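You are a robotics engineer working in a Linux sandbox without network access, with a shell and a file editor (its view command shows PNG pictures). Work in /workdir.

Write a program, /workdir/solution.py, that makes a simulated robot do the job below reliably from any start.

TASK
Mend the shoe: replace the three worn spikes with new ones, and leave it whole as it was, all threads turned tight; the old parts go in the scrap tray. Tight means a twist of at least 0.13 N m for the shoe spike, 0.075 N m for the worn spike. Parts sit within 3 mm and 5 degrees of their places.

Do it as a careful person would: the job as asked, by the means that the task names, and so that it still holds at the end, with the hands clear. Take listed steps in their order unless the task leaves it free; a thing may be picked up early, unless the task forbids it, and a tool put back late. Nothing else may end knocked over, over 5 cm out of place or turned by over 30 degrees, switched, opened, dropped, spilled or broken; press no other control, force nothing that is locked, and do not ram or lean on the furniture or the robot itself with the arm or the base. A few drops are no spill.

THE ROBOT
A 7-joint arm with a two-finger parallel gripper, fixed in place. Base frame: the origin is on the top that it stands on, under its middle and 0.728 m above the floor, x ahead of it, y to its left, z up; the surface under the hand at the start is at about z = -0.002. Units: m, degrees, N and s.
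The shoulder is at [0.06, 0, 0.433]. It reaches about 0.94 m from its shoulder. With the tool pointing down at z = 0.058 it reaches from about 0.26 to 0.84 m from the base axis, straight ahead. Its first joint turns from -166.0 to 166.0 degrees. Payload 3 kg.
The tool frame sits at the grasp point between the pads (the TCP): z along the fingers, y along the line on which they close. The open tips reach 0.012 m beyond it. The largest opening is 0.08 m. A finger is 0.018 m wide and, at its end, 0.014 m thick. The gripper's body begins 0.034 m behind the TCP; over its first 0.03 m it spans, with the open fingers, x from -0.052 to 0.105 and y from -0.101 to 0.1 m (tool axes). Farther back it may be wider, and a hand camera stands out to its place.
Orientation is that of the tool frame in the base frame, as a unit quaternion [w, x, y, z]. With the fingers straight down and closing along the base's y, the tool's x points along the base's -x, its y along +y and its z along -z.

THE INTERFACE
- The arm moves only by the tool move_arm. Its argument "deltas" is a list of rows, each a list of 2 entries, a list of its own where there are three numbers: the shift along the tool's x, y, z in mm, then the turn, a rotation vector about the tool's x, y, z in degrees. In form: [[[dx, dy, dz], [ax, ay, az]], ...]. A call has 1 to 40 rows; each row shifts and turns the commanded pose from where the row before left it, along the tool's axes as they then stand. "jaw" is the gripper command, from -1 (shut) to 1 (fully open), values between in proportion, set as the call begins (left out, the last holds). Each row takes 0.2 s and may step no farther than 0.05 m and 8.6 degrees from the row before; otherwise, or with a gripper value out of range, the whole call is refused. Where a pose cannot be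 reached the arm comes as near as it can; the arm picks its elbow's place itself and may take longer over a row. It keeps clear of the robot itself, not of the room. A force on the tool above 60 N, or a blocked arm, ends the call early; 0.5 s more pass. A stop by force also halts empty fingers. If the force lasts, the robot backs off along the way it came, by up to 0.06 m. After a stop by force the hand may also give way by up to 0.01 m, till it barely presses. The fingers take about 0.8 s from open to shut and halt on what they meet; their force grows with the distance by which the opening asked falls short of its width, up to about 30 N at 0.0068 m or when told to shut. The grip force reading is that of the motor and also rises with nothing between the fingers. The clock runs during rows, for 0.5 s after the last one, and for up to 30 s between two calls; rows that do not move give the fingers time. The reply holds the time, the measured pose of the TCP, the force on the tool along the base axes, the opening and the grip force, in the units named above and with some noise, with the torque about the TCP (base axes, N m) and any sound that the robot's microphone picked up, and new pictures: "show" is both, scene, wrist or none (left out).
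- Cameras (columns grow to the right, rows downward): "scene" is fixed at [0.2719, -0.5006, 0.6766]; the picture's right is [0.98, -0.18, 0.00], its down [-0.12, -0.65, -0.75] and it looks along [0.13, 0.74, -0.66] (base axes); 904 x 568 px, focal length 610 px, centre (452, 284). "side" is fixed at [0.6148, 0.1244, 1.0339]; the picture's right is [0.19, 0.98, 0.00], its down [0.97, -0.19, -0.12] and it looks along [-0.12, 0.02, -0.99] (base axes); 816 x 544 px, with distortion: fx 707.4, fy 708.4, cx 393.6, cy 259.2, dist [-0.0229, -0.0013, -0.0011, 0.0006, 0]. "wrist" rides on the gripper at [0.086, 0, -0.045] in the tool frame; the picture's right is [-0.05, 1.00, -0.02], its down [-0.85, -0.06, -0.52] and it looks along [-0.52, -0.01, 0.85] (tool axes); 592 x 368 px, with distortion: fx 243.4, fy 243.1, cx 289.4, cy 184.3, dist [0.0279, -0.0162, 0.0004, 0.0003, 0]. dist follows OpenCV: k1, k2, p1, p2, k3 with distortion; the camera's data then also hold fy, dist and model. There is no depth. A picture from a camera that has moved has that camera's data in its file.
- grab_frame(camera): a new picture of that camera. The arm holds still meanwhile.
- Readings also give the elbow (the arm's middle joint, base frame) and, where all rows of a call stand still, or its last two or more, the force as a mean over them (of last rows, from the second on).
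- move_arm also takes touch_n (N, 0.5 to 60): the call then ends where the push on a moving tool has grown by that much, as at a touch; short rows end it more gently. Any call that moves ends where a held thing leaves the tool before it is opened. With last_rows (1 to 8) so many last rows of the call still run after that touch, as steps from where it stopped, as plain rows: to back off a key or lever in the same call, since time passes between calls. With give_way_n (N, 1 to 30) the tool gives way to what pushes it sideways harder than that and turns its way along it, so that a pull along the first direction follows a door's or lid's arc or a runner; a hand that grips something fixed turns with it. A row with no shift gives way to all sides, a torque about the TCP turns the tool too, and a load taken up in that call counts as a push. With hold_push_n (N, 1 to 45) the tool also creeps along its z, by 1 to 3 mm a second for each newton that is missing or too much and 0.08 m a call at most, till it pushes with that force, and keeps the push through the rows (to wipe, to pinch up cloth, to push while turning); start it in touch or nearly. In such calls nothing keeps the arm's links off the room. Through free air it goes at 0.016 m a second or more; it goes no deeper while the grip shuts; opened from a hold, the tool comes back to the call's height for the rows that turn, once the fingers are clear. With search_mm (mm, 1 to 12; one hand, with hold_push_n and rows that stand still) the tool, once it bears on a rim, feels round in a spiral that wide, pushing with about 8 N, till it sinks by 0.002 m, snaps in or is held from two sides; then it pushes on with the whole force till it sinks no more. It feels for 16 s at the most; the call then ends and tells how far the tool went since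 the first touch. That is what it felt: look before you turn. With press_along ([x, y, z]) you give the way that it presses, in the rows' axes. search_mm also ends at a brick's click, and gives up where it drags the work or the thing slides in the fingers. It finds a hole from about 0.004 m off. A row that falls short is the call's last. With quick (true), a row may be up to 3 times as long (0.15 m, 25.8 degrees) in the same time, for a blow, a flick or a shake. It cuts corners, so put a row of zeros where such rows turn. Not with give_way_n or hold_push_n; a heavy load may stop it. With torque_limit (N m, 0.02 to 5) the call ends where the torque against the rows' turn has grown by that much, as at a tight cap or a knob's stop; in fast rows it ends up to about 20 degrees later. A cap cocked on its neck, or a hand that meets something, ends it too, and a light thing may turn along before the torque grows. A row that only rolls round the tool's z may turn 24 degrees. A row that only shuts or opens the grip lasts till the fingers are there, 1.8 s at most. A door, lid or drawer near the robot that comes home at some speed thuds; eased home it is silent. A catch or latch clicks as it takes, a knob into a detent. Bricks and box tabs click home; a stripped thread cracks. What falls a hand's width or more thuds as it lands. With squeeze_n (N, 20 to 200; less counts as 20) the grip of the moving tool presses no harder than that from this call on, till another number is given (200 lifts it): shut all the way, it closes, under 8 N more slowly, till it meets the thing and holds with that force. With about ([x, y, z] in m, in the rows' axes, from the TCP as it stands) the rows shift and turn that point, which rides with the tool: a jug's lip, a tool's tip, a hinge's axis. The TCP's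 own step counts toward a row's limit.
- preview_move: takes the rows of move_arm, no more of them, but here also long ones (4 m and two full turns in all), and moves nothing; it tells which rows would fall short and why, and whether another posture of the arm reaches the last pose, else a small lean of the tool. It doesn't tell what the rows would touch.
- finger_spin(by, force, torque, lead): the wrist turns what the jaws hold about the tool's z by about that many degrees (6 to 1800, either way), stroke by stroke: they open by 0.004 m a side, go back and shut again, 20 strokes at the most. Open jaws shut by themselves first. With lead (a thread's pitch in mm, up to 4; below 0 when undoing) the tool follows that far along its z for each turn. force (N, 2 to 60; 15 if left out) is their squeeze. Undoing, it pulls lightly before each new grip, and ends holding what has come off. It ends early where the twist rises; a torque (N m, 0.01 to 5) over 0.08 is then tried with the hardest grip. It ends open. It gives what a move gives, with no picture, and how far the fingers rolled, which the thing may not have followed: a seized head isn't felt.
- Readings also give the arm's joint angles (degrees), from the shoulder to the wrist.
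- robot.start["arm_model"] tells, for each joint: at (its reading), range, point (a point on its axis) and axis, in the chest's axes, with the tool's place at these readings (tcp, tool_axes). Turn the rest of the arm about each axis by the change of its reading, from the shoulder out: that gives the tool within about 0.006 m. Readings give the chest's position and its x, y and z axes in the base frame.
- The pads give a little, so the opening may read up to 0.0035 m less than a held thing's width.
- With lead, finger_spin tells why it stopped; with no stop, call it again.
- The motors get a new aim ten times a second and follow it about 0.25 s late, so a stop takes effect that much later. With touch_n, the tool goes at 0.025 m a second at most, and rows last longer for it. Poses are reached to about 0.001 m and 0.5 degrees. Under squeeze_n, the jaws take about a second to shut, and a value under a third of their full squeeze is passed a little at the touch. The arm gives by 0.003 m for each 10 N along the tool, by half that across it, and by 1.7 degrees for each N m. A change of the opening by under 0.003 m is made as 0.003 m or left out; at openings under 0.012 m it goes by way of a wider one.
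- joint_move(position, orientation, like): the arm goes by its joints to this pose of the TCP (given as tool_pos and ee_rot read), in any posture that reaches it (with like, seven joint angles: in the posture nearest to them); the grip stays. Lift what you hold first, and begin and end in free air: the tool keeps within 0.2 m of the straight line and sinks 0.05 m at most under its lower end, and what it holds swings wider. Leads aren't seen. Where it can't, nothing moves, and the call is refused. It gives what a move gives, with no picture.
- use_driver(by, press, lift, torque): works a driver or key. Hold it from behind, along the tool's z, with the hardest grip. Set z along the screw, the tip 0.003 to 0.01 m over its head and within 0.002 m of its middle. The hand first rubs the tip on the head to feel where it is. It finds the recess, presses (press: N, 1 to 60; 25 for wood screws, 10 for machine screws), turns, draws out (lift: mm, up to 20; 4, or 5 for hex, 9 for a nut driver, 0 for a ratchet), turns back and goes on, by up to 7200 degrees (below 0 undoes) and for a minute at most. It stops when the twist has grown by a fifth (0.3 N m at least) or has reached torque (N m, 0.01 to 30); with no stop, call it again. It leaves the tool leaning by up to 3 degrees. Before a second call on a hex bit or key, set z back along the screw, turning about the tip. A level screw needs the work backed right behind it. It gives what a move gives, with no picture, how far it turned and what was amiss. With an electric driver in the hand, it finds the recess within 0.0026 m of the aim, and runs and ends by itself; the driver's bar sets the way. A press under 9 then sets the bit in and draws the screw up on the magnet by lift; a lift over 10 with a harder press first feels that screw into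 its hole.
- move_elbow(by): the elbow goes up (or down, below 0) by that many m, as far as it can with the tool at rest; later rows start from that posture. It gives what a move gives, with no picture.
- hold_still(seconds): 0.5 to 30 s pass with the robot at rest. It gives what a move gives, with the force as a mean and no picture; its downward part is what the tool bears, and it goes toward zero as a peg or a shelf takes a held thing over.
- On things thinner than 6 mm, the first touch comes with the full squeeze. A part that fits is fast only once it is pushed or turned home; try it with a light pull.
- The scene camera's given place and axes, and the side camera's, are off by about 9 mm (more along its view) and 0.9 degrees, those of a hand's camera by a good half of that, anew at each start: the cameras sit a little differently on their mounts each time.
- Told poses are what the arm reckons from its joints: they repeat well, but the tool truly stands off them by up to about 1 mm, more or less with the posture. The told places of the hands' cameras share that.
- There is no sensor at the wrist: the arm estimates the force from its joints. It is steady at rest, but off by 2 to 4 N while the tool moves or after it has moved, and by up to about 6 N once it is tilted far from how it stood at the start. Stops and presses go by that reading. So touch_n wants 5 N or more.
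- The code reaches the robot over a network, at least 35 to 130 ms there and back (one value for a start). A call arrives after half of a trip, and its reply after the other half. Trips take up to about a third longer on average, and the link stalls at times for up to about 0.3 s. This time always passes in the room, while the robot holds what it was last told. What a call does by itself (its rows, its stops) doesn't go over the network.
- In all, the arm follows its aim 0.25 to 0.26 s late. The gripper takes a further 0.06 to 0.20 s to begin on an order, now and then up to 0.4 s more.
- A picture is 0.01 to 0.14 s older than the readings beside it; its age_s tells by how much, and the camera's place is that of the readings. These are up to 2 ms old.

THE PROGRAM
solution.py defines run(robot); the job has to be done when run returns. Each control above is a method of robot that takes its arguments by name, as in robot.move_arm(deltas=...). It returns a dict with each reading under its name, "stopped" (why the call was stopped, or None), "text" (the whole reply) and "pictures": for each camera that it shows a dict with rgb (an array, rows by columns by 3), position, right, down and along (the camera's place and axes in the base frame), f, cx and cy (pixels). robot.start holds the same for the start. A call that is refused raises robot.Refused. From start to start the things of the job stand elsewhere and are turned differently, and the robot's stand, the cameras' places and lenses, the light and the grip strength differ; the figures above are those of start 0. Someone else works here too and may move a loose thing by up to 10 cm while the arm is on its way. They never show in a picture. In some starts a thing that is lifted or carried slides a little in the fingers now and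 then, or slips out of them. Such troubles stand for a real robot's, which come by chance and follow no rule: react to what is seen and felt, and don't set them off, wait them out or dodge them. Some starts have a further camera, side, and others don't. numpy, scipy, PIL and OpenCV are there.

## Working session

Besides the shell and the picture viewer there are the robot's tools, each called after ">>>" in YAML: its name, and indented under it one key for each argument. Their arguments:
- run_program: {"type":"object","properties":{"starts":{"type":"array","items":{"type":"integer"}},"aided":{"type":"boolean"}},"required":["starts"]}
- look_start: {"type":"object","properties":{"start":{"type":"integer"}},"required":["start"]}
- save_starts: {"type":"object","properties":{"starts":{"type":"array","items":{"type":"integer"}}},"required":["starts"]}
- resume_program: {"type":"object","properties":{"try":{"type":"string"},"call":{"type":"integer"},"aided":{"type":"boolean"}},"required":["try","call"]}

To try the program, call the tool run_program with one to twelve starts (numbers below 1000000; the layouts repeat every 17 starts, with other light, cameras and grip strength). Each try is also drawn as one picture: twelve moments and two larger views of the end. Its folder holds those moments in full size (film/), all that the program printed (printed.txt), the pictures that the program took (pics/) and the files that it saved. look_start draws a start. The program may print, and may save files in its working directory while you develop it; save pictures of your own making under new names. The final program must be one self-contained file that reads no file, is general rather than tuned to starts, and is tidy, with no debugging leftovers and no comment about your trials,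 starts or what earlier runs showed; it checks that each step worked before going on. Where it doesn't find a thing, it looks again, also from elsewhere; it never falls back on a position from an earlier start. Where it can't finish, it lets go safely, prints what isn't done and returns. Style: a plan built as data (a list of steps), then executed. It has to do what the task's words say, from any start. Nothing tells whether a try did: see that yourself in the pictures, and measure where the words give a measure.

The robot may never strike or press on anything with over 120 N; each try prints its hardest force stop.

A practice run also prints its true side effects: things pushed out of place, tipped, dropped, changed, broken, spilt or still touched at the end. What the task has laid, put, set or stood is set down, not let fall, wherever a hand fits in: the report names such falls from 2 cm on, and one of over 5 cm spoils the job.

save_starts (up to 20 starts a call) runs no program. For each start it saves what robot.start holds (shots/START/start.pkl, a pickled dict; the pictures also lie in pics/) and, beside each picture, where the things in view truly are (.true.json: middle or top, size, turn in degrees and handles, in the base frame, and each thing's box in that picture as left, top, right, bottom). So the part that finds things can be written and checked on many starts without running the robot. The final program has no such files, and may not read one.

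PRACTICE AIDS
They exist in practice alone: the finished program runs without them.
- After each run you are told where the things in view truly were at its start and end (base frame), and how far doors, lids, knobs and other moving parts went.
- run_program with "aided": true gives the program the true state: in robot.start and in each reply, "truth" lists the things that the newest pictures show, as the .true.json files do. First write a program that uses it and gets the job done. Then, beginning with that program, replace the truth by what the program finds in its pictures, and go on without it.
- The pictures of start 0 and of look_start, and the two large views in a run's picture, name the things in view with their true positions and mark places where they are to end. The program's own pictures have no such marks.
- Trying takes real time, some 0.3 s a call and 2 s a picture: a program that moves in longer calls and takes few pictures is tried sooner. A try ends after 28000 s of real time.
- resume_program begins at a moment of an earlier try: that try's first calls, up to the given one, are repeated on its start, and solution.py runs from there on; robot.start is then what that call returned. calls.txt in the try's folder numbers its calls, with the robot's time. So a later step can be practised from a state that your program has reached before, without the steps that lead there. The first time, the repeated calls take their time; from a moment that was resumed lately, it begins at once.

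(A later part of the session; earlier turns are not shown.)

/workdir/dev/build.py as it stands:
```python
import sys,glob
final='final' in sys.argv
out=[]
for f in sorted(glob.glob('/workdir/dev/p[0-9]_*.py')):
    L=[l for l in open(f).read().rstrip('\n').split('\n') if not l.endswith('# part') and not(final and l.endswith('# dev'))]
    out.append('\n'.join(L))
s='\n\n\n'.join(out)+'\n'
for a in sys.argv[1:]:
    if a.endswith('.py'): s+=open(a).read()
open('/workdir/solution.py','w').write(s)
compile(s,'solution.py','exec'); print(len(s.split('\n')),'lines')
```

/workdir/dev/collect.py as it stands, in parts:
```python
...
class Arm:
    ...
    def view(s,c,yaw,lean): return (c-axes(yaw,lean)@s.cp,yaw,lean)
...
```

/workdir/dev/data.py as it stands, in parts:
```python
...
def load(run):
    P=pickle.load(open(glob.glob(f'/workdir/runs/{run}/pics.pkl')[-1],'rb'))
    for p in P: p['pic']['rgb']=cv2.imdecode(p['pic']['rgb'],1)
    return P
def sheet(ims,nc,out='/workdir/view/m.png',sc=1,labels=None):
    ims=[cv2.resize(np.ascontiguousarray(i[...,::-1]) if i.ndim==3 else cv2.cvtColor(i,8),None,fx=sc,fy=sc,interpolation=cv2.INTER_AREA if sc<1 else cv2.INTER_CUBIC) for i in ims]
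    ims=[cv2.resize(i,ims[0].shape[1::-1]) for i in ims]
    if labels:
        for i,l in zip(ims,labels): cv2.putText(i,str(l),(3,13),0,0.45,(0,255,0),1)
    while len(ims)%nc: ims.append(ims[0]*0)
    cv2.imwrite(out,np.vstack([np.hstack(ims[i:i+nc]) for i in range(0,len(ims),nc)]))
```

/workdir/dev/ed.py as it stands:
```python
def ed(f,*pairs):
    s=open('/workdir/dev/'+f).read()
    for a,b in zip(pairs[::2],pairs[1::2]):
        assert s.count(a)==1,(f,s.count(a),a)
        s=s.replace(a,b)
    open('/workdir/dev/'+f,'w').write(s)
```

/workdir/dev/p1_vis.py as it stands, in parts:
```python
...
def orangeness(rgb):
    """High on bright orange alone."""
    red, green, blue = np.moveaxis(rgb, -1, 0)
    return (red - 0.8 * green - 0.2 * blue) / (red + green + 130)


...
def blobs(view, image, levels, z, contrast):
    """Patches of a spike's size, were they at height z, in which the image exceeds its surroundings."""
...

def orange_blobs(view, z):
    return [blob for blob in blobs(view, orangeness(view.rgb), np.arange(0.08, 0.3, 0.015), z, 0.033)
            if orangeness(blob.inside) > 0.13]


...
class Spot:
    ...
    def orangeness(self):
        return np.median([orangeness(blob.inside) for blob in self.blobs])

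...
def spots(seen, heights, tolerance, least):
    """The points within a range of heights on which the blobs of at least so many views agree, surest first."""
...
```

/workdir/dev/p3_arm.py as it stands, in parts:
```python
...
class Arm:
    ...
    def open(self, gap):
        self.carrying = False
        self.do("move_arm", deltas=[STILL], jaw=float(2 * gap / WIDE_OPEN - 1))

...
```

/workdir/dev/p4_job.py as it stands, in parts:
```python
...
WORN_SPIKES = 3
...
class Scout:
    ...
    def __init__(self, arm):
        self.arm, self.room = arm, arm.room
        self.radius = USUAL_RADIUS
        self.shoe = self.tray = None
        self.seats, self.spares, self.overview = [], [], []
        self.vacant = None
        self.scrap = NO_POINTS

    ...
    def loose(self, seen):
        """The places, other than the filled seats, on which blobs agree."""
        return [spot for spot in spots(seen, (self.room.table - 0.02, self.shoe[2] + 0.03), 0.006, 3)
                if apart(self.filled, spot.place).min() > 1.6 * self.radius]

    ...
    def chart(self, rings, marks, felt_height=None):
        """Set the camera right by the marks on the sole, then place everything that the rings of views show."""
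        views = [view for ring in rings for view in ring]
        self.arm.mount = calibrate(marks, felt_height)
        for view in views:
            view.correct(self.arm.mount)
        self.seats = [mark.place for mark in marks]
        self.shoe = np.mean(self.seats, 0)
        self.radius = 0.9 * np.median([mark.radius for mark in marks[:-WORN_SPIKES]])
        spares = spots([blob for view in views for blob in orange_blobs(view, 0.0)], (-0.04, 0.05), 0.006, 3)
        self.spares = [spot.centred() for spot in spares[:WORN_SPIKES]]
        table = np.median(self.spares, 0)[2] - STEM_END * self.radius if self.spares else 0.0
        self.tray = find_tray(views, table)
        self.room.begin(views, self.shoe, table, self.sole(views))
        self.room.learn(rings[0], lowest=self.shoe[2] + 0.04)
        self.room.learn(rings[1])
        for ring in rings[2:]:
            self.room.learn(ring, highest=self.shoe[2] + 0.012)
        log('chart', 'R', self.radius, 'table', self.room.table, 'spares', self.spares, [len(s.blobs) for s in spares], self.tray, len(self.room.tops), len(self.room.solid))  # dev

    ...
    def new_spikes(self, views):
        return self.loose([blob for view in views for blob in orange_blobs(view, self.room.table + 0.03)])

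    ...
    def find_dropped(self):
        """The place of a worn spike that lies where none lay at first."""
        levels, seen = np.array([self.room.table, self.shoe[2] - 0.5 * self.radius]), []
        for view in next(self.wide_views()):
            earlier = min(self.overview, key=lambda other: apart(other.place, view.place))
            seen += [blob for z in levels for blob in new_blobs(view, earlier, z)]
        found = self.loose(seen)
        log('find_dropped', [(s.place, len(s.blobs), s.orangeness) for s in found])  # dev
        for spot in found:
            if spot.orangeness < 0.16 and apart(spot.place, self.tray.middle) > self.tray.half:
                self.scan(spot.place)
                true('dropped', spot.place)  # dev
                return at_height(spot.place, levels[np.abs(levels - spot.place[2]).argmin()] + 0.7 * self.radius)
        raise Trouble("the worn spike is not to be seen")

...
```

```bash
cd /workdir/dev; cat sheet.py; python - <<'E'
from sheet import sheet
import pickle
ims=[pickle.load(open(f'/workdir/shots/{n}/start.pkl','rb'))['pictures']['wrist']['rgb'] for n in (2014,2048,2007,2019,2059,2041)]
sheet(ims,3,1.0)
E
```

```text
import pickle,cv2,numpy as np
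for cam,sc,nc in (('scene',0.7,3),('wrist',1,3),('side',0.7,3)):
    ims=[]
    for s in range(17):
        d=pickle.load(open(f'shots/{s}/start.pkl','rb'))
        if cam not in d['pictures']: print(s,'no',cam); continue
        im=d['pictures'][cam]['rgb'][...,::-1].copy()
        im=cv2.resize(im,None,fx=sc,fy=sc,interpolation=cv2.INTER_AREA)
        if ims: im=cv2.resize(im,ims[0].shape[1::-1])
        cv2.putText(im,str(s),(5,25),0,0.9,(0,255,0),2)
        ims.append(im)
        if cam=='wrist': print(s,d['tool_pos'],d['ee_rot'],{c:(p['rgb'].shape,p['f'],np.round(p['position'],3)) for c,p in d['pictures'].items()})
    while len(ims)<18: ims.append(ims[0]*0)
    for k in range(2):
        cv2.imwrite(f'view/sheet_{cam}{k}.png',np.vstack([np.hstack(ims[k*9+i*3:k*9+i*3+3]) for i in range(3)]))Traceback (most recent call last):
  File "<stdin>", line 1, in <module>
  File "/workdir/dev/sheet.py", line 5, in <module>
    d=pickle.load(open(f'shots/{s}/start.pkl','rb'))
                  ~~~~^^^^^^^^^^^^^^^^^^^^^^^^^^^^^
FileNotFoundError: [Errno 2] No such file or directory: 'shots/0/start.pkl'
```

View /workdir/view/m.png

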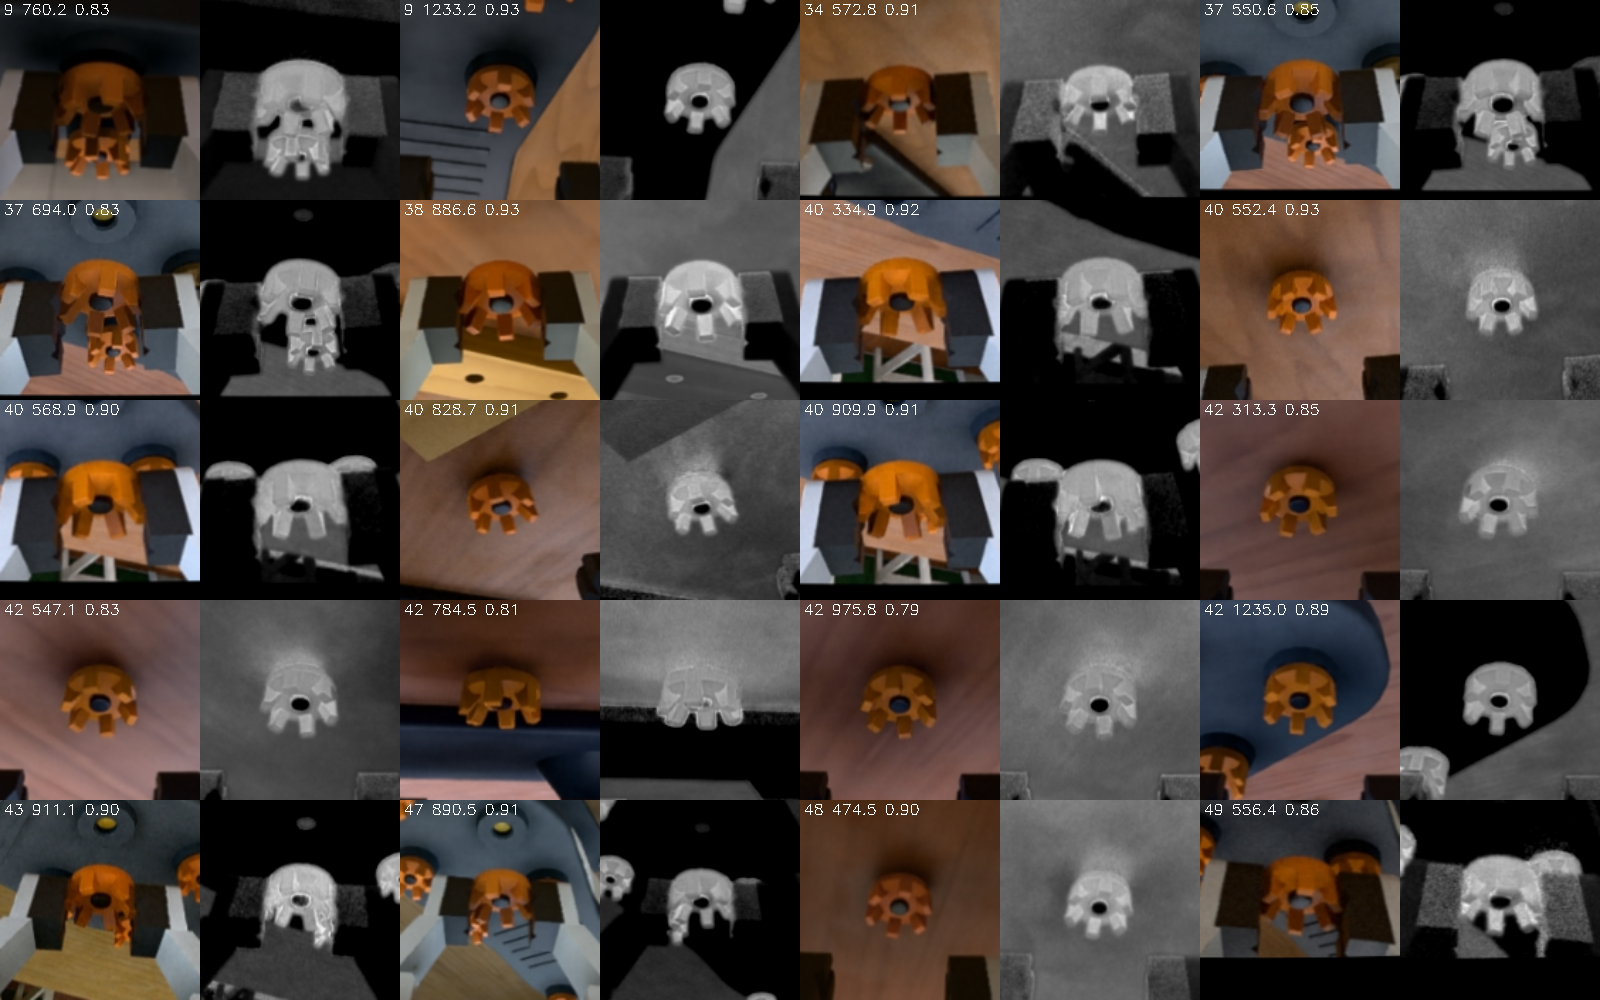

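View /workdir/view/m.png

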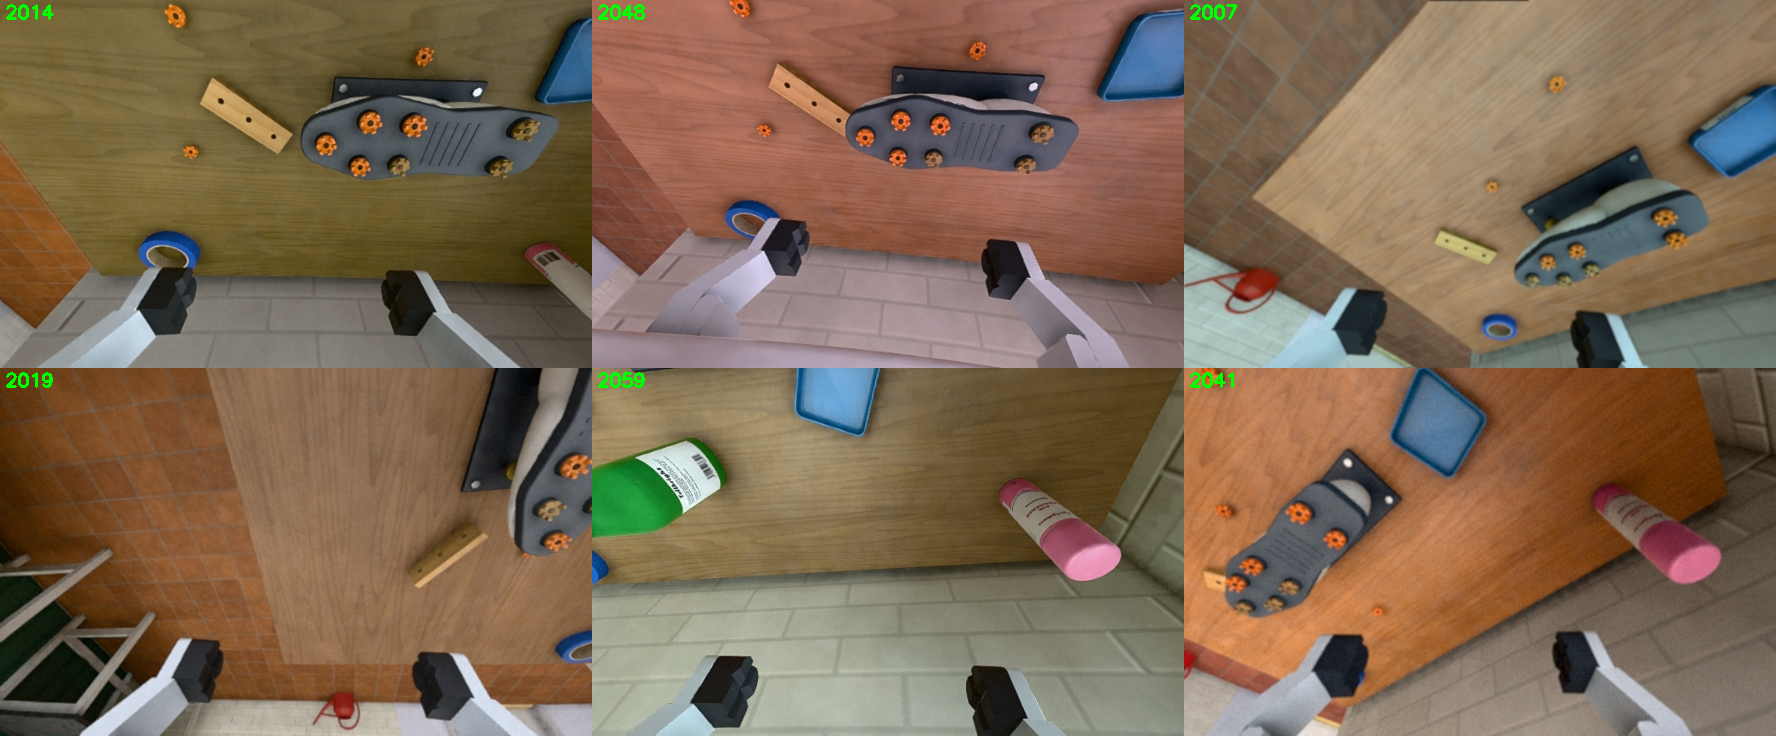

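```bash
cd /workdir/dev; cat ed.py; cat > /tmp/e.py <<'E'
from ed import ed
ed('p1_vis.py','''def orange_blobs(view, z):
    return [blob for blob in blobs(view, orangeness(view.rgb), np.arange(0.08, 0.3, 0.015), z, 0.033)
            if orangeness(blob.inside) > 0.13]''','''def orange_blobs(view, z, least):
    return [blob for blob in blobs(view, orangeness(view.rgb), np.arange(0.065, 0.3, 0.015), z, 0.033)
            if orangeness(blob.inside) > least]''')
ed('p4_job.py','''        self.shoe = self.tray = None
''','''        self.shoe = self.tray = self.least_orange = None
''','''        spares = spots([blob for view in views for blob in orange_blobs(view, 0.0)], (-0.04, 0.05), 0.006, 3)
''','''        shades = [mark.orangeness for mark in marks]
        self.least_orange = 0.35 * np.median(shades[:-WORN_SPIKES]) + 0.65 * np.median(shades[-WORN_SPIKES:])
        seen = [blob for view in views for blob in orange_blobs(view, 0.0, self.least_orange)]
        spares = spots(seen, (-0.04, 0.05), 0.006, 3)
''','''        return self.loose([blob for view in views for blob in orange_blobs(view, self.room.table + 0.03)])''',
'''        height = self.room.table + 0.03
        return self.loose([blob for view in views for blob in orange_blobs(view, height, self.least_orange)])''',
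'if spot.orangeness < 0.16 and','if spot.orangeness < 1.15 * self.least_orange and')
E
PYTHONPATH=.:$PYTHONPATH python /tmp/e.py; python build.py
```

```text
def ed(f,*pairs):
    s=open('/workdir/dev/'+f).read()
    for a,b in zip(pairs[::2],pairs[1::2]):
        assert s.count(a)==1,(f,s.count(a),a)
        s=s.replace(a,b)
    open('/workdir/dev/'+f,'w').write(s)
1610 lines
```

>>> run_program:
  starts: [37,42,48,2007,2014,2041,2048,2019,2059,2039,2000,2049]
  aided: true

```text
start 37: the program ran to its end; ended at 1068 s after 551 calls; force stops 0; side effects: none; picture: runs/028_start37/film.png
truly, at the start (base frame, m): shoe spike middle [0.559, 0.289, 0.138], turned 6.0 degrees; shoe spike middle [0.443, 0.083, 0.003], turned -72.0 degrees; shoe spike middle [0.511, 0.312, 0.138], turned 6.0 degrees; shoe spike middle [0.705, 0.421, 0.003], turned -147.0 degrees; shoe spike middle [0.461, 0.305, 0.138], turned 6.0 degrees; shoe spike middle [0.511, 0.491, 0.003], turned 95.0 degrees; shoe spike middle [0.338, 0.289, 0.138], turned 6.0 degrees; worn spike middle [0.517, 0.257, 0.138], turned 6.0 degrees; worn spike middle [0.467, 0.253, 0.138], turned 6.0 degrees; worn spike middle [0.343, 0.242, 0.138], turned 6.0 degrees; spike scrap top [0.172, 0.314, 0.0], turned -30.0 degrees; stored wine bottle middle [0.384, 0.463, 0.157], turned -74.0 degrees; lid middle [-0.101, 0.569, 0.187], turned -43.0 degrees; air freshener can middle [-0.101, 0.569, 0.094], turned -43.0 degrees; scrap tray middle [0.172, 0.314, 0.007], turned -30.0 degrees
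truly, at the end (base frame, m): shoe spike middle [0.559, 0.289, 0.138], turned 7.0 degrees; shoe spike middle [0.343, 0.242, 0.138], turned 0.0 degrees; shoe spike middle [0.511, 0.312, 0.138], turned 7.0 degrees; shoe spike middle [0.517, 0.257, 0.138], turned -96.0 degrees; shoe spike middle [0.461, 0.305, 0.138], turned 10.0 degrees; shoe spike middle [0.467, 0.253, 0.138], turned -134.0 degrees; shoe spike middle [0.338, 0.289, 0.138], turned 11.0 degrees; worn spike middle [0.186, 0.339, 0.007], turned 51.0 degrees; worn spike middle [0.158, 0.289, 0.007], turned -143.0 degrees; worn spike middle [0.172, 0.314, 0.007], turned 87.0 degrees; spike scrap top [0.172, 0.314, 0.0], turned -30.0 degrees; stored wine bottle middle [0.384, 0.463, 0.157], turned -74.0 degrees; spike block middle [0.687, 0.275, 0.003], turned 143.0 degrees
The shoe is mended.
clock 1068 cpu 145 real 1446 pics 81

start 42: the program ran to its end; ended at 1281 s after 739 calls; force stops 0; side effects: none; picture: runs/028_start42/film.png
truly, at the start (base frame, m): shoe spike middle [0.362, 0.359, 0.133], turned -90.0 degrees; shoe spike middle [0.335, 0.403, 0.133], turned -90.0 degrees; shoe spike middle [0.389, 0.403, 0.133], turned -90.0 degrees; shoe spike middle [0.337, 0.451, 0.133], turned -90.0 degrees; shoe spike middle [0.281, 0.503, 0.003], turned -108.0 degrees; shoe spike middle [0.251, 0.168, 0.003], turned 69.0 degrees; shoe spike middle [0.441, 0.14, 0.003], turned 180.0 degrees; worn spike middle [0.387, 0.451, 0.133], turned -90.0 degrees; worn spike middle [0.34, 0.571, 0.133], turned -90.0 degrees; worn spike middle [0.386, 0.57, 0.133], turned -90.0 degrees; spike scrap top [0.281, 0.74, -0.001], turned -83.0 degrees; spike block middle [0.377,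 0.248, 0.002], turned 56.0 degrees
truly, at the end (base frame, m): shoe spike middle [0.362, 0.359, 0.133], turned -88.0 degrees; shoe spike middle [0.335, 0.403, 0.133], turned -88.0 degrees; shoe spike middle [0.389, 0.403, 0.133], turned -89.0 degrees; shoe spike middle [0.337, 0.451, 0.133], turned -86.0 degrees; shoe spike middle [0.386, 0.57, 0.133], turned 94.0 degrees; shoe spike middle [0.34, 0.571, 0.133], turned 73.0 degrees; shoe spike middle [0.387, 0.451, 0.133], turned -151.0 degrees; worn spike middle [0.255, 0.74, 0.006], turned -78.0 degrees; worn spike middle [0.282, 0.741, 0.006], turned 166.0 degrees; worn spike middle [0.283, 0.713, 0.006], turned -157.0 degrees; spike scrap top [0.281, 0.74, -0.001], turned -83.0 degrees; spike block middle [0.377, 0.248, 0.002], turned 56.0 degrees
The shoe is mended.
clock 1281 cpu 189 real 1625 pics 129

start 48: the program ran to its end; ended at 1331 s after 756 calls; force stops 0; side effects: none; picture: runs/028_start48/film.png
truly, at the start (base frame, m): shoe spike middle [0.243, 0.699, 0.004], turned -81.0 degrees; shoe spike middle [0.24, 0.388, 0.132], turned -134.0 degrees; shoe spike middle [0.278, 0.35, 0.132], turned -134.0 degrees; shoe spike middle [0.274, 0.42, 0.132], turned -134.0 degrees; shoe spike middle [0.171, 0.309, 0.004], turned -179.0 degrees; shoe spike middle [0.289, 0.272, 0.004], turned 39.0 degrees; shoe spike middle [0.391, 0.472, 0.132], turned -134.0 degrees; worn spike middle [0.228, 0.338, 0.132], turned -134.0 degrees; worn spike middle [0.358, 0.503, 0.132], turned -134.0 degrees; worn spike middle [0.31, 0.386, 0.132], turned -134.0 degrees; spike scrap top [0.5, 0.627, 0.001], turned -134.0 degrees; spike block middle [0.114, 0.22, 0.003], turned -80.0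 degrees
truly, at the end (base frame, m): shoe spike middle [0.228, 0.338, 0.133], turned 153.0 degrees; shoe spike middle [0.24, 0.388, 0.133], turned -132.0 degrees; shoe spike middle [0.278, 0.35, 0.133], turned -133.0 degrees; shoe spike middle [0.274, 0.42, 0.133], turned -132.0 degrees; shoe spike middle [0.31, 0.386, 0.133], turned 124.0 degrees; shoe spike middle [0.358, 0.503, 0.133], turned 79.0 degrees; shoe spike middle [0.391, 0.472, 0.133], turned -133.0 degrees; worn spike middle [0.477, 0.642, 0.007], turned -167.0 degrees; worn spike middle [0.5, 0.629, 0.007], turned 152.0 degrees; worn spike middle [0.486, 0.603, 0.007], turned -71.0 degrees; spike scrap top [0.5, 0.627, 0.001], turned -134.0 degrees; spike block middle [0.114, 0.22, 0.003], turned -80.0 degrees
The shoe is mended.
clock 1331 cpu 211 real 1711 pics 129

start 2007: the program ran to its end; ended at 932 s after 450 calls; force stops 0; side effects: none; picture: runs/028_start2007/film.png
truly, at the start (base frame, m): shoe spike middle [0.331, -0.208, -0.001], turned -14.0 degrees; shoe spike middle [0.616, -0.196, 0.152], turned -50.0 degrees; shoe spike middle [0.553, -0.309, -0.001], turned -73.0 degrees; shoe spike middle [0.581, -0.151, 0.152], turned -50.0 degrees; shoe spike middle [0.843, -0.07, -0.001], turned 154.0 degrees; shoe spike middle [0.493, -0.043, 0.152], turned -50.0 degrees; shoe spike middle [0.534, -0.008, 0.152], turned -50.0 degrees; worn spike middle [0.673, -0.215, 0.152], turned -50.0 degrees; worn spike middle [0.626, -0.113, 0.152], turned -50.0 degrees; worn spike middle [0.664, -0.155, 0.152], turned -50.0 degrees; spike scrap top [0.404, 0.134, -0.004], turned -34.0 degrees
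truly, at the end (base frame, m): shoe spike middle [0.673, -0.215, 0.152], turned 34.0 degrees; shoe spike middle [0.616, -0.196, 0.152], turned -49.0 degrees; shoe spike middle [0.664, -0.155, 0.152], turned -70.0 degrees; shoe spike middle [0.581, -0.151, 0.152], turned -49.0 degrees; shoe spike middle [0.626, -0.113, 0.152], turned 179.0 degrees; shoe spike middle [0.493, -0.043, 0.152], turned -48.0 degrees; shoe spike middle [0.534, -0.008, 0.152], turned -48.0 degrees; worn spike middle [0.388, 0.107, 0.004], turned 41.0 degrees; worn spike middle [0.404, 0.134, 0.004], turned 19.0 degrees; worn spike middle [0.419, 0.161, 0.004], turned 41.0 degrees; spike scrap top [0.404, 0.135, -0.004], turned -34.0 degrees; scrap tray middle [0.404, 0.135, 0.004], turned -34.0 degrees
The shoe is mended.
clock 932 cpu 138 real 1287 pics 75

start 2014: the program ran to its end; ended at 1042 s after 538 calls; force stops 0; side effects: none; picture: runs/028_start2014/film.png
truly, at the start (base frame, m): shoe spike middle [0.362, 0.359, 0.133], turned -90.0 degrees; shoe spike middle [0.335, 0.404, 0.133], turned -90.0 degrees; shoe spike middle [0.389, 0.403, 0.133], turned -90.0 degrees; shoe spike middle [0.337, 0.452, 0.133], turned -90.0 degrees; shoe spike middle [0.281, 0.503, 0.003], turned -108.0 degrees; shoe spike middle [0.251, 0.168, 0.003], turned 69.0 degrees; shoe spike middle [0.441, 0.14, 0.003], turned 180.0 degrees; worn spike middle [0.387, 0.451, 0.133], turned -90.0 degrees; worn spike middle [0.34, 0.571, 0.133], turned -90.0 degrees; worn spike middle [0.386, 0.57, 0.133], turned -90.0 degrees; spike scrap top [0.281, 0.74, -0.001], turned -83.0 degrees; spike block middle [0.377, 0.248, 0.002], turned 56.0 degrees
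truly, at the end (base frame, m): shoe spike middle [0.362, 0.359, 0.133], turned -89.0 degrees; shoe spike middle [0.335, 0.404, 0.133], turned -90.0 degrees; shoe spike middle [0.389, 0.403, 0.133], turned -89.0 degrees; shoe spike middle [0.337, 0.452, 0.133], turned -90.0 degrees; shoe spike middle [0.387, 0.451, 0.133], turned 88.0 degrees; shoe spike middle [0.386, 0.57, 0.133], turned 117.0 degrees; shoe spike middle [0.34, 0.571, 0.133], turned -25.0 degrees; worn spike middle [0.254, 0.742, 0.006], turned 102.0 degrees; worn spike middle [0.281, 0.742, 0.006], turned 167.0 degrees; worn spike middle [0.282, 0.714, 0.006], turned -158.0 degrees; spike scrap top [0.281, 0.74, -0.001], turned -83.0 degrees; spike block middle [0.377, 0.248, 0.002], turned 56.0 degrees; scrap tray middle [0.281, 0.74, 0.006], turned -83.0 degrees
The shoe is mended.
clock 1042 cpu 151 real 1418 pics 86

start 2041: the program ran to its end; ended at 964 s after 453 calls; force stops 0; side effects: none; picture: runs/028_start2041/film.png
truly, at the start (base frame, m): shoe spike middle [0.331, -0.208, -0.001], turned -14.0 degrees; shoe spike middle [0.616, -0.195, 0.152], turned -50.0 degrees; shoe spike middle [0.553, -0.309, -0.001], turned -73.0 degrees; shoe spike middle [0.581, -0.151, 0.152], turned -50.0 degrees; shoe spike middle [0.843, -0.069, -0.001], turned 154.0 degrees; shoe spike middle [0.493, -0.043, 0.152], turned -50.0 degrees; shoe spike middle [0.534, -0.008, 0.152], turned -50.0 degrees; worn spike middle [0.673, -0.215, 0.152], turned -50.0 degrees; worn spike middle [0.626, -0.113, 0.152], turned -50.0 degrees; worn spike middle [0.664, -0.155, 0.152], turned -50.0 degrees; spike scrap top [0.404, 0.135, -0.004], turned -34.0 degrees; lid middle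 [0.53, 0.465, 0.202], turned -47.0 degrees; scrap tray middle [0.404, 0.135, 0.004], turned -34.0 degrees; air freshener can middle [0.53, 0.465, 0.1], turned -47.0 degrees
truly, at the end (base frame, m): shoe spike middle [0.673, -0.215, 0.152], turned 35.0 degrees; shoe spike middle [0.616, -0.195, 0.152], turned -48.0 degrees; shoe spike middle [0.664, -0.155, 0.152], turned -68.0 degrees; shoe spike middle [0.581, -0.151, 0.152], turned -48.0 degrees; shoe spike middle [0.626, -0.113, 0.152], turned 179.0 degrees; shoe spike middle [0.493, -0.043, 0.152], turned -49.0 degrees; shoe spike middle [0.534, -0.008, 0.152], turned -47.0 degrees; worn spike middle [0.378, 0.152, 0.004], turned -55.0 degrees; worn spike middle [0.388, 0.109, 0.004], turned 43.0 degrees; worn spike middle [0.405, 0.136, 0.004], turned 24.0 degrees; spike scrap top [0.405, 0.135, -0.004], turned -34.0 degrees; scrap tray middle [0.405, 0.135, 0.004], turned -34.0 degrees
The shoe is mended.
clock 964 cpu 151 real 1373 pics 75

start 2048: the program ran to its end; ended at 1050 s after 573 calls; force stops 0; side effects: none; picture: runs/028_start2048/film.png
truly, at the start (base frame, m): shoe spike middle [0.362, 0.359, 0.133], turned -90.0 degrees; shoe spike middle [0.335, 0.403, 0.133], turned -90.0 degrees; shoe spike middle [0.389, 0.403, 0.133], turned -90.0 degrees; shoe spike middle [0.337, 0.451, 0.133], turned -90.0 degrees; shoe spike middle [0.281, 0.503, 0.003], turned -108.0 degrees; shoe spike middle [0.251, 0.168, 0.003], turned 69.0 degrees; shoe spike middle [0.441, 0.14, 0.003], turned 180.0 degrees; worn spike middle [0.387, 0.451, 0.133], turned -90.0 degrees; worn spike middle [0.34, 0.571, 0.133], turned -90.0 degrees; worn spike middle [0.386, 0.57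, 0.133], turned -90.0 degrees; spike scrap top [0.281, 0.74, -0.001], turned -83.0 degrees; spike block middle [0.377, 0.248, 0.002], turned 56.0 degrees
truly, at the end (base frame, m): shoe spike middle [0.362, 0.359, 0.133], turned -88.0 degrees; shoe spike middle [0.335, 0.403, 0.133], turned -88.0 degrees; shoe spike middle [0.389, 0.403, 0.133], turned -88.0 degrees; shoe spike middle [0.337, 0.451, 0.133], turned -87.0 degrees; shoe spike middle [0.386, 0.57, 0.133], turned 103.0 degrees; shoe spike middle [0.387, 0.451, 0.133], turned -143.0 degrees; shoe spike middle [0.34, 0.571, 0.133], turned -23.0 degrees; worn spike middle [0.254, 0.744, 0.006], turned -79.0 degrees; worn spike middle [0.282, 0.744, 0.006], turned 166.0 degrees; worn spike middle [0.282, 0.715, 0.006], turned -160.0 degrees; spike scrap top [0.282, 0.743, -0.001], turned -83.0 degrees; spike block middle [0.377, 0.248, 0.002], turned 56.0 degrees
The shoe is mended.
clock 1050 cpu 163 real 1452 pics 95

start 2019: the program ran to its end; ended at 1126 s after 609 calls; force stops 0; side effects: none; picture: runs/028_start2019/film.png
truly, at the start (base frame, m): shoe spike middle [0.548, 0.431, 0.146], turned 6.0 degrees; shoe spike middle [0.654, 0.554, 0.004], turned 105.0 degrees; shoe spike middle [0.437, 0.543, 0.004], turned 154.0 degrees; shoe spike middle [0.452, 0.393, 0.146], turned 6.0 degrees; shoe spike middle [0.446, 0.447, 0.146], turned 6.0 degrees; shoe spike middle [0.323, 0.381, 0.146], turned 6.0 degrees; shoe spike middle [0.479, 0.598, 0.004], turned 64.0 degrees; worn spike middle [0.504, 0.397, 0.146], turned 6.0 degrees; worn spike middle [0.498, 0.455, 0.146], turned 6.0 degrees; worn spike middle [0.318, 0.431, 0.146], turned 6.0 degrees; spike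 scrap top [0.132, 0.414, 0.001], turned 22.0 degrees
truly, at the end (base frame, m): shoe spike middle [0.548, 0.431, 0.146], turned 9.0 degrees; shoe spike middle [0.498, 0.455, 0.146], turned 37.0 degrees; shoe spike middle [0.504, 0.397, 0.146], turned -19.0 degrees; shoe spike middle [0.452, 0.393, 0.146], turned 8.0 degrees; shoe spike middle [0.446, 0.447, 0.146], turned 8.0 degrees; shoe spike middle [0.323, 0.381, 0.146], turned 8.0 degrees; shoe spike middle [0.318, 0.431, 0.146], turned 80.0 degrees; worn spike middle [0.118, 0.442, 0.009], turned 84.0 degrees; worn spike middle [0.157, 0.431, 0.009], turned 28.0 degrees; worn spike middle [0.132, 0.415, 0.009], turned 63.0 degrees; spike scrap top [0.132, 0.417, 0.001], turned 23.0 degrees; spike block middle [0.66, 0.376, 0.022], turned 147.0 degrees
The shoe is mended.
clock 1126 cpu 165 real 1478 pics 104

start 2059: the program ran to its end; ended at 1201 s after 677 calls; force stops 0; side effects: none; picture: runs/028_start2059/film.png
truly, at the start (base frame, m): shoe spike middle [0.353, -0.521, 0.131], turned -84.0 degrees; shoe spike middle [0.552, -0.647, 0.003], turned -140.0 degrees; shoe spike middle [0.375, -0.475, 0.131], turned -84.0 degrees; shoe spike middle [0.319, -0.434, 0.131], turned -84.0 degrees; shoe spike middle [0.084, -0.332, 0.003], turned 27.0 degrees; shoe spike middle [0.308, -0.318, 0.131], turned -84.0 degrees; shoe spike middle [0.274, -0.565, 0.003], turned 101.0 degrees; worn spike middle [0.322, -0.481, 0.131], turned -84.0 degrees; worn spike middle [0.367, -0.429, 0.131], turned -84.0 degrees; worn spike middle [0.352, -0.313, 0.131], turned -84.0 degrees; spike scrap top [0.407, -0.219, 0.0], turned -105.0 degrees; lid middle [0.557, 0.076, 0.177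], turned -59.0 degrees; air freshener can middle [0.557, 0.076, 0.089], turned -59.0 degrees; scrap tray middle [0.407, -0.219, 0.007], turned -105.0 degrees
truly, at the end (base frame, m): 
The shoe is mended.
clock 1201 cpu 177 real 1607 pics 114

start 2039: the program ran to its end; ended at 1116 s after 722 calls; force stops 0; side effects: spike is still touched; picture: runs/028_start2039/film.png
truly, at the start (base frame, m): shoe spike middle [0.351, -0.155, 0.005], turned -120.0 degrees; shoe spike middle [0.42, 0.104, 0.145], turned -140.0 degrees; shoe spike middle [0.457, 0.06, 0.145], turned -140.0 degrees; shoe spike middle [0.388, -0.045, 0.005], turned 162.0 degrees; shoe spike middle [0.495, 0.095, 0.145], turned -140.0 degrees; shoe spike middle [0.265, -0.081, 0.005], turned 125.0 degrees; shoe spike middle [0.592, 0.179, 0.145], turned -140.0 degrees; worn spike middle [0.402, 0.051, 0.145], turned -140.0 degrees; worn spike middle [0.461, 0.136, 0.145], turned -140.0 degrees; worn spike middle [0.56, 0.217, 0.145], turned -140.0 degrees; spike scrap top [0.755, 0.319, 0.001], turned -97.0 degrees
truly, at the end (base frame, m): shoe spike middle [0.56, 0.217, 0.145], turned 56.0 degrees; shoe spike middle [0.42, 0.104, 0.145], turned -140.0 degrees; shoe spike middle [0.457, 0.06, 0.145], turned -140.0 degrees; shoe spike middle [0.461, 0.136, 0.145], turned -72.0 degrees; shoe spike middle [0.495, 0.095, 0.145], turned -140.0 degrees; shoe spike middle [0.403, 0.05, 0.236], turned -3.0 degrees; shoe spike middle [0.592, 0.179, 0.145], turned -140.0 degrees; worn spike middle [0.758, 0.291, 0.009], turned -164.0 degrees; worn spike middle [0.728, 0.321, 0.009], turned 83.0 degrees; worn spike middle [0.758, 0.32, 0.009], turned 138.0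 degrees; spike scrap top [0.756, 0.32, 0.001], turned -97.0 degrees; spike block middle [0.24, -0.006, 0.004], turned -23.0 degrees
^^^^^^^^^^^^^^^^^^^^^^^^^^^^^^^
AssertionError: dev cut-off

clock 1116 cpu 179 real 1445 pics 125

start 2000: the program ran to its end; ended at 979 s after 523 calls; force stops 0; side effects: none; picture: runs/028_start2000/film.png
truly, at the start (base frame, m): shoe spike middle [0.467, 0.404, 0.152], turned 2.0 degrees; shoe spike middle [0.417, 0.37, 0.152], turned 2.0 degrees; shoe spike middle [0.729, 0.318, -0.001], turned 7.0 degrees; shoe spike middle [0.361, 0.37, 0.152], turned 2.0 degrees; shoe spike middle [0.672, 0.42, -0.001], turned -58.0 degrees; shoe spike middle [0.684, 0.514, -0.001], turned -59.0 degrees; shoe spike middle [0.219, 0.421, 0.152], turned 2.0 degrees; worn spike middle [0.358, 0.429, 0.152], turned 2.0 degrees; worn spike middle [0.414, 0.433, 0.152], turned 2.0 degrees; worn spike middle [0.221, 0.367, 0.152], turned 2.0 degrees; spike scrap top [0.036, 0.465, -0.004], turned 14.0 degrees
truly, at the end (base frame, m): shoe spike middle [0.467, 0.404, 0.152], turned 6.0 degrees; shoe spike middle [0.417, 0.37, 0.152], turned 4.0 degrees; shoe spike middle [0.358, 0.429, 0.152], turned -140.0 degrees; shoe spike middle [0.361, 0.37, 0.152], turned 5.0 degrees; shoe spike middle [0.221, 0.367, 0.152], turned 144.0 degrees; shoe spike middle [0.414, 0.433, 0.152], turned 67.0 degrees; shoe spike middle [0.219, 0.421, 0.152], turned 5.0 degrees; worn spike middle [0.051, 0.438, 0.004], turned -49.0 degrees; worn spike middle [0.005, 0.466, 0.004], turned 18.0 degrees; worn spike middle [0.036, 0.466, 0.004], turned -10.0 degrees; spike scrap top [0.036, 0.466, -0.004], turned 14.0 degrees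; spike block middle [0.582, 0.368, -0.001], turned 124.0 degrees
The shoe is mended.
clock 979 cpu 155 real 1362 pics 88

start 2049: the program ran to its end; ended at 1250 s after 664 calls; force stops 0; side effects: none; picture: runs/028_start2049/film.png
truly, at the start (base frame, m): shoe spike middle [0.228, 0.308, 0.14], turned -131.0 degrees; shoe spike middle [0.237, 0.362, 0.14], turned -131.0 degrees; shoe spike middle [0.281, 0.325, 0.14], turned -131.0 degrees; shoe spike middle [0.272, 0.4, 0.14], turned -131.0 degrees; shoe spike middle [0.295, 0.221, 0.001], turned -165.0 degrees; shoe spike middle [0.081, 0.409, 0.001], turned 96.0 degrees; shoe spike middle [0.404, 0.36, 0.001], turned -178.0 degrees; worn spike middle [0.313, 0.365, 0.14], turned -131.0 degrees; worn spike middle [0.356, 0.495, 0.14], turned -131.0 degrees; worn spike middle [0.394, 0.463, 0.14], turned -131.0 degrees; spike scrap top [0.539, 0.604, -0.003], turned -144.0 degrees; spike block middle [0.148, 0.161, 0.0], turned 96.0 degrees
truly, at the end (base frame, m): shoe spike middle [0.228, 0.308, 0.14], turned -130.0 degrees; shoe spike middle [0.237, 0.362, 0.14], turned -127.0 degrees; shoe spike middle [0.281, 0.325, 0.14], turned -127.0 degrees; shoe spike middle [0.272, 0.4, 0.14], turned -128.0 degrees; shoe spike middle [0.313, 0.365, 0.14], turned -116.0 degrees; shoe spike middle [0.394, 0.463, 0.14], turned 123.0 degrees; shoe spike middle [0.356, 0.495, 0.14], turned -174.0 degrees; worn spike middle [0.513, 0.592, 0.005], turned -142.0 degrees; worn spike middle [0.554, 0.581, 0.005], turned -59.0 degrees; worn spike middle [0.538, 0.607, 0.005], turned -96.0 degrees; spike scrap top [0.539, 0.605, -0.003], turned -144.0 degrees; spike block middle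 [0.148, 0.161, 0.0], turned 96.0 degrees
The shoe is mended.
clock 1250 cpu 184 real 1609 pics 110
```

```bash
cd /workdir/dev; cat sm.py; python sm.py '028_*' 'TROUBLE|leant|blocked|crack|thud' | cut -c1-200
```

```text
import sys,re,glob
# sm.py RUN regex [t0 t1] : compact filtered log
for f in sorted(glob.glob(f'/workdir/runs/{sys.argv[1]}/log.txt')):
    print('==',f.split('/')[-2]); t0,t1=map(float,sys.argv[3:5]) if len(sys.argv)>3 else (0,1e9)
    for l in open(f):
        try: t=float(l[:6])
        except: continue
        if t0<=t<=t1 and re.search(sys.argv[2],l):
            l=l[:4]+l[11:]
            for a,b in (('np.float64',''),('np.float32',''),('array',''),('shoe spike','S'),('worn spike','W'),("'",''),('TRUE ',''),('est-true','e'),('the force on the tool changed by as much as was asked','TOUCH'),('move_arm {deltas: ','{')): l=l.replace(a,b)
            l=re.sub(r'(\d\.\d{3})\d+',r'\1',l); l=re.sub(r'; the commanded.*','',l); l=re.sub(r'[(),]',' ',l); l=re.sub(r' +',' ',l).replace('[ ','[').replace(' ]',']')
            print(l.strip()[:200])
== 028_start2000
== 028_start2007
== 028_start2014
== 028_start2019
567 ! {7 touch_n: 12} [0.438 0.543 0.156] [200. -5. 0.] 0.0 [-0.8 0.6 -0.7] -0.17 [53 44 3 95 -6 46 -196] heard: thud stopped in row 5: the held thing left the tool
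570 TROUBLE start new spike 2 in its thread the spike slipped out of the fingers
== 028_start2039
496 TROUBLE start new spike 2 in its thread the arm did not get to its place out of reach
742 TROUBLE start new spike 3 in its thread the arm did not get to its place out of reach
780 TROUBLE start new spike 3 in its thread the arm did not get to its place out of reach
816 TROUBLE start new spike 3 in its thread the arm did not get to its place out of reach
859 TROUBLE start new spike 3 in its thread the arm did not get to its place out of reach
897 TROUBLE start new spike 3 in its thread the arm did not get to its place out of reach
929 TROUBLE start new spike 3 in its thread the arm did not get to its place out of reach
1036 TROUBLE start new spike 3 in its thread the new spike has shifted in the fingers
1116 TROUBLE start new spike 3 in its thread the new spike has shifted in the fingers
== 028_start2041
== 028_start2048
302 TROUBLE start new spike 1 in its thread the new spike is not where it was expected
== 028_start2049
626 TROUBLE start new spike 2 in its thread the new spike has moved
== 028_start2059
557 ! {6} [0.518 -0.604 0.207] [0. -9. -0.] 0.0 [-0.3 -1.4 -1.4] 0.03 [-43 49 -13 81 14 42 -8] heard: thud stopped in row 3: the held thing left the tool
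559 TROUBLE start new spike 2 in its thread the spike slipped out of the fingers
== 028_start37
== 028_start42
557 ! joint_move {position: [0.39 0.57 0.21] orientation: [-0.0 1.0 -0.09 0.0] like: [60.21 35.31 -0.0 102.52 -0.01 42.16 -109.99]} [0.473 0.299 0.211] [57. -1. 1.] 0.0 [-2.7 2.2 -0.1] 0.05 [30 16 6 1
560 TROUBLE start new spike 2 in its thread the spike slipped out of the fingers
1037 TROUBLE start new spike 3 in its thread the spike slipped out of the fingers
== 028_start48
333 TROUBLE start new spike 1 in its thread the spike slipped out of the fingers
```

```bash
cd /workdir/dev; python sm.py '028_start2039' '^(?!.*picture)' 720 790 | cut -c1-230
```

```text
== 028_start2039
720 . {1} [0.334 -0.106 0.231] [71. 23. 0.] 0.032 [0.0 -0.1 -3.0] -0.12 [-16 -13 2 167 -31 41 -37]
720 find_spare [0.266 -0.081 0.008] [[0.266 -0.081 0.007] 4]
720 spare S [0.265 -0.081 0.005] e [1.8 -0.3 -0.1] tilt 0 yaw 125.0 0.024
720 centred S [0.265 -0.081 0.005] e [1.9 -0.3 1.1] tilt 0 yaw 125.0 0.024
723 . {1 jaw: -0.19} [0.334 -0.106 0.231] [71. 23. 0.] 0.032 [0.0 -0.1 -3.1] -0.11 [-16 -13 2 167 -31 41 -37]
723 ranked 11.8 [0.266 -0.081 0.015] [-105. 0. 0.] room 0.015
728 . joint_move {position: [0.38 -0.1 0.21] orientation: [0.0 0.89 0.45 0.0] like: [-17.57 -4.89 0.0 166.93 0.0 17.97 108.89]} [0.384 -0.103 0.208] [-109. 0. -0.] 0.032 [-2.2 0.0 -2.5] -0.02 [-23 -5 
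735 . {7 touch_n: 12} [0.316 -0.081 0.061] [-109. 0. 0.] 0.032 [-0.7 -1.3 -1.4] -0.08 [-24 33 9 168 14 -21 98]
738 . {3 touch_n: 12} [0.267 -0.081 0.045] [-105. 0. 0.] 0.032 [-0.7 -2.0 -2.4] -0.09 [-28 40 8 172 10 -32 96]
739 . {1} [0.267 -0.081 0.045] [-105. 0. 0.] 0.032 [-0.2 -2.2 -2.5] -0.1 [-28 40 8 172 10 -32 96]
739 see 0.992 off [0.6 -0.4 -0.8] in line [-0.1 -0.4 -0.1] axis [0.047 -0.000 -0.998]
739 match S [0.265 -0.081 0.005] e [1.4 1.2 -0.7] tilt 0 yaw 125.0 0.024
741 . {1 touch_n: 12} [0.267 -0.081 0.031] [-105. -0. -0.] 0.032 [-1.2 -0.6 -0.4] 0.18 [-24 44 3 170 3 -33 101]
742 ! {1 touch_n: 12} [0.267 -0.081 0.031] [-105. -0. -0.] 0.032 [-1.2 -0.6 -0.5] 0.14 [-24 44 3 170 3 -33 101] out of reach approached as far as the arm can: row 1 row 1: joint 6 at its end 1 is at t
742 . {1} [0.267 -0.081 0.031] [-105. -0. -0.] 0.032 [-1.3 -0.6 -0.4] 0.15 [-24 44 3 170 3 -33 101]
742 TROUBLE start new spike 3 in its thread the arm did not get to its place out of reach
742 STEP start new spike 3 in its thread
745 . {3 touch_n: 12} [0.317 -0.081 0.049] [-108. -0. -0.] 0.032 [-0.8 -0.9 -4.4] 0.0 [-21 35 5 167 8 -22 102]
752 . {7 touch_n: 12} [0.383 -0.102 0.208] [-109. -0. 0.] 0.032 [-1.1 -0.9 -3.0] -0.23 [-4 -5 -15 167 -6 18 113]
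755 . joint_move {position: [0.34 -0.11 0.23] orientation: [-0.1 0.86 0.48 0.17] like: [-25.21 -14.73 -0.49 170.63 47.95 30.75 52.65]} [0.344 -0.110 0.231] [-100. 22. 0.] 0.032 [0.8 0.2 -1.9] -0.13 [-
755 . {1} [0.344 -0.110 0.231] [-100. 22. 0.] 0.032 [0.8 0.1 -1.9] -0.14 [-25 -15 -1 171 48 30 53]
758 . {8} [0.342 -0.106 0.230] [-44. 23. -0.] 0.032 [0.2 -0.5 -2.5] -0.08 [-25 -8 -2 161 19 47 23]
758 . {1} [0.342 -0.107 0.230] [-44. 23. -0.] 0.032 [0.2 -0.6 -2.4] -0.08 [-25 -8 -2 161 19 47 23]
761 . {8} [0.339 -0.103 0.230] [13. 23. 0.] 0.032 [0.2 0.3 -1.6] -0.04 [-20 -7 2 159 -5 50 -7]
761 . {1} [0.339 -0.103 0.231] [13. 23. 0.] 0.032 [0.3 0.2 -1.7] -0.03 [-20 -7 2 159 -5 50 -7]
764 . {8} [0.333 -0.107 0.231] [71. 23. -0.] 0.032 [-0.1 1.2 -2.2] -0.03 [-18 -13 3 167 -31 40 -37]
764 . {1} [0.333 -0.107 0.231] [71. 23. -0.] 0.032 [0.0 1.4 -2.1] 0.03 [-18 -13 3 167 -31 40 -37]
764 find_spare [0.266 -0.081 0.007] [[0.267 -0.081 0.007] 4]
764 spare S [0.265 -0.081 0.005] e [2. -0.5 -0.1] tilt 0 yaw 125.0 0.024
764 centred S [0.265 -0.081 0.005] e [2. -0.3 0.8] tilt 0 yaw 125.0 0.024
768 . {1 jaw: -0.19} [0.333 -0.107 0.231] [71. 23. -0.] 0.032 [0.0 1.2 -2.0] 0.01 [-18 -13 3 167 -31 40 -37]
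768 ranked 15.7 [0.267 -0.081 0.015] [110. 0. 0.] room 0.011
771 . joint_move {position: [0.38 -0.1 0.21] orientation: [-0.0 -0.7 0.72 -0.0] like: [-17.58 -4.9 0.0 166.94 0.02 17.97 -106.11]} [0.384 -0.102 0.208] [106. 0. -0.] 0.032 [-0.3 -0.5 -1.8] 0.11 [-14 -
773 . {7} [0.317 -0.081 0.061] [106. 0. -0.] 0.032 [-1.4 -0.7 -0.8] -0.1 [-18 32 1 168 2 -20 -108]
776 . {3 touch_n: 12} [0.266 -0.080 0.045] [110. -0. -0.] 0.032 [1.4 0.6 -1.1] 0.03 [-21 40 -1 172 -2 -32 -109]
777 . {1} [0.267 -0.080 0.045] [110. -0. -0.] 0.032 [1.4 0.7 -1.1] 0.02 [-21 40 -1 172 -2 -32 -109]
777 see 0.987 off [0.7 0.7 -1.7] in line [-0.5 0.7 -0.5] axis [0.033 -0.002 -0.999]
777 match S [0.265 -0.081 0.005] e [1.2 -1.2 -1.6] tilt 0 yaw 125.0 0.024
779 . {1 touch_n: 12} [0.266 -0.081 0.032] [110. 0. 0.] 0.032 [-0.4 -0.4 -0.5] 0.0 [-18 43 -4 170 -5 -33 -105]
779 ! {1 touch_n: 12} [0.266 -0.081 0.033] [110. 0. 0.] 0.032 [-0.5 -0.4 -0.5] 0.01 [-18 43 -4 170 -5 -33 -105] out of reach approached as far as the arm can: row 1 row 1: joint 6 at its end 1 is at t
780 . {1} [0.266 -0.081 0.032] [110. 0. 0.] 0.032 [-0.6 -0.5 -0.5] 0.0 [-18 43 -4 170 -5 -33 -105]
780 TROUBLE start new spike 3 in its thread the arm did not get to its place out of reach
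780 STEP start new spike 3 in its thread
781 . {3} [0.316 -0.081 0.049] [106. 0. 0.] 0.032 [-2.0 -0.7 -2.4] -0.07 [-15 35 -3 167 -4 -22 -102]
783 . {7} [0.383 -0.103 0.208] [106. -0. -0.] 0.032 [-1.8 -0.7 -2.6] 0.04 [-29 -5 12 167 5 18 -110]
786 . joint_move {position: [0.33 -0.11 0.23] orientation: [-0.18 -0.41 0.89 -0.08] like: [-14.11 -12.76 -0.27 166.99 -32.0 40.75 -36.69]} [0.334 -0.107 0.231] [71. 23. 0.] 0.032 [0.2 0.6 -0.5] -0.13 
787 . {1} [0.334 -0.107 0.231] [71. 23. 0.] 0.032 [0.0 0.8 -0.7] -0.1 [-15 -13 0 167 -32 41 -37]
789 . {8} [0.338 -0.105 0.230] [13. 22. -0.] 0.032 [-0.6 -1.7 -1.9] -0.07 [-17 -7 -2 160 -6 50 -6]
```

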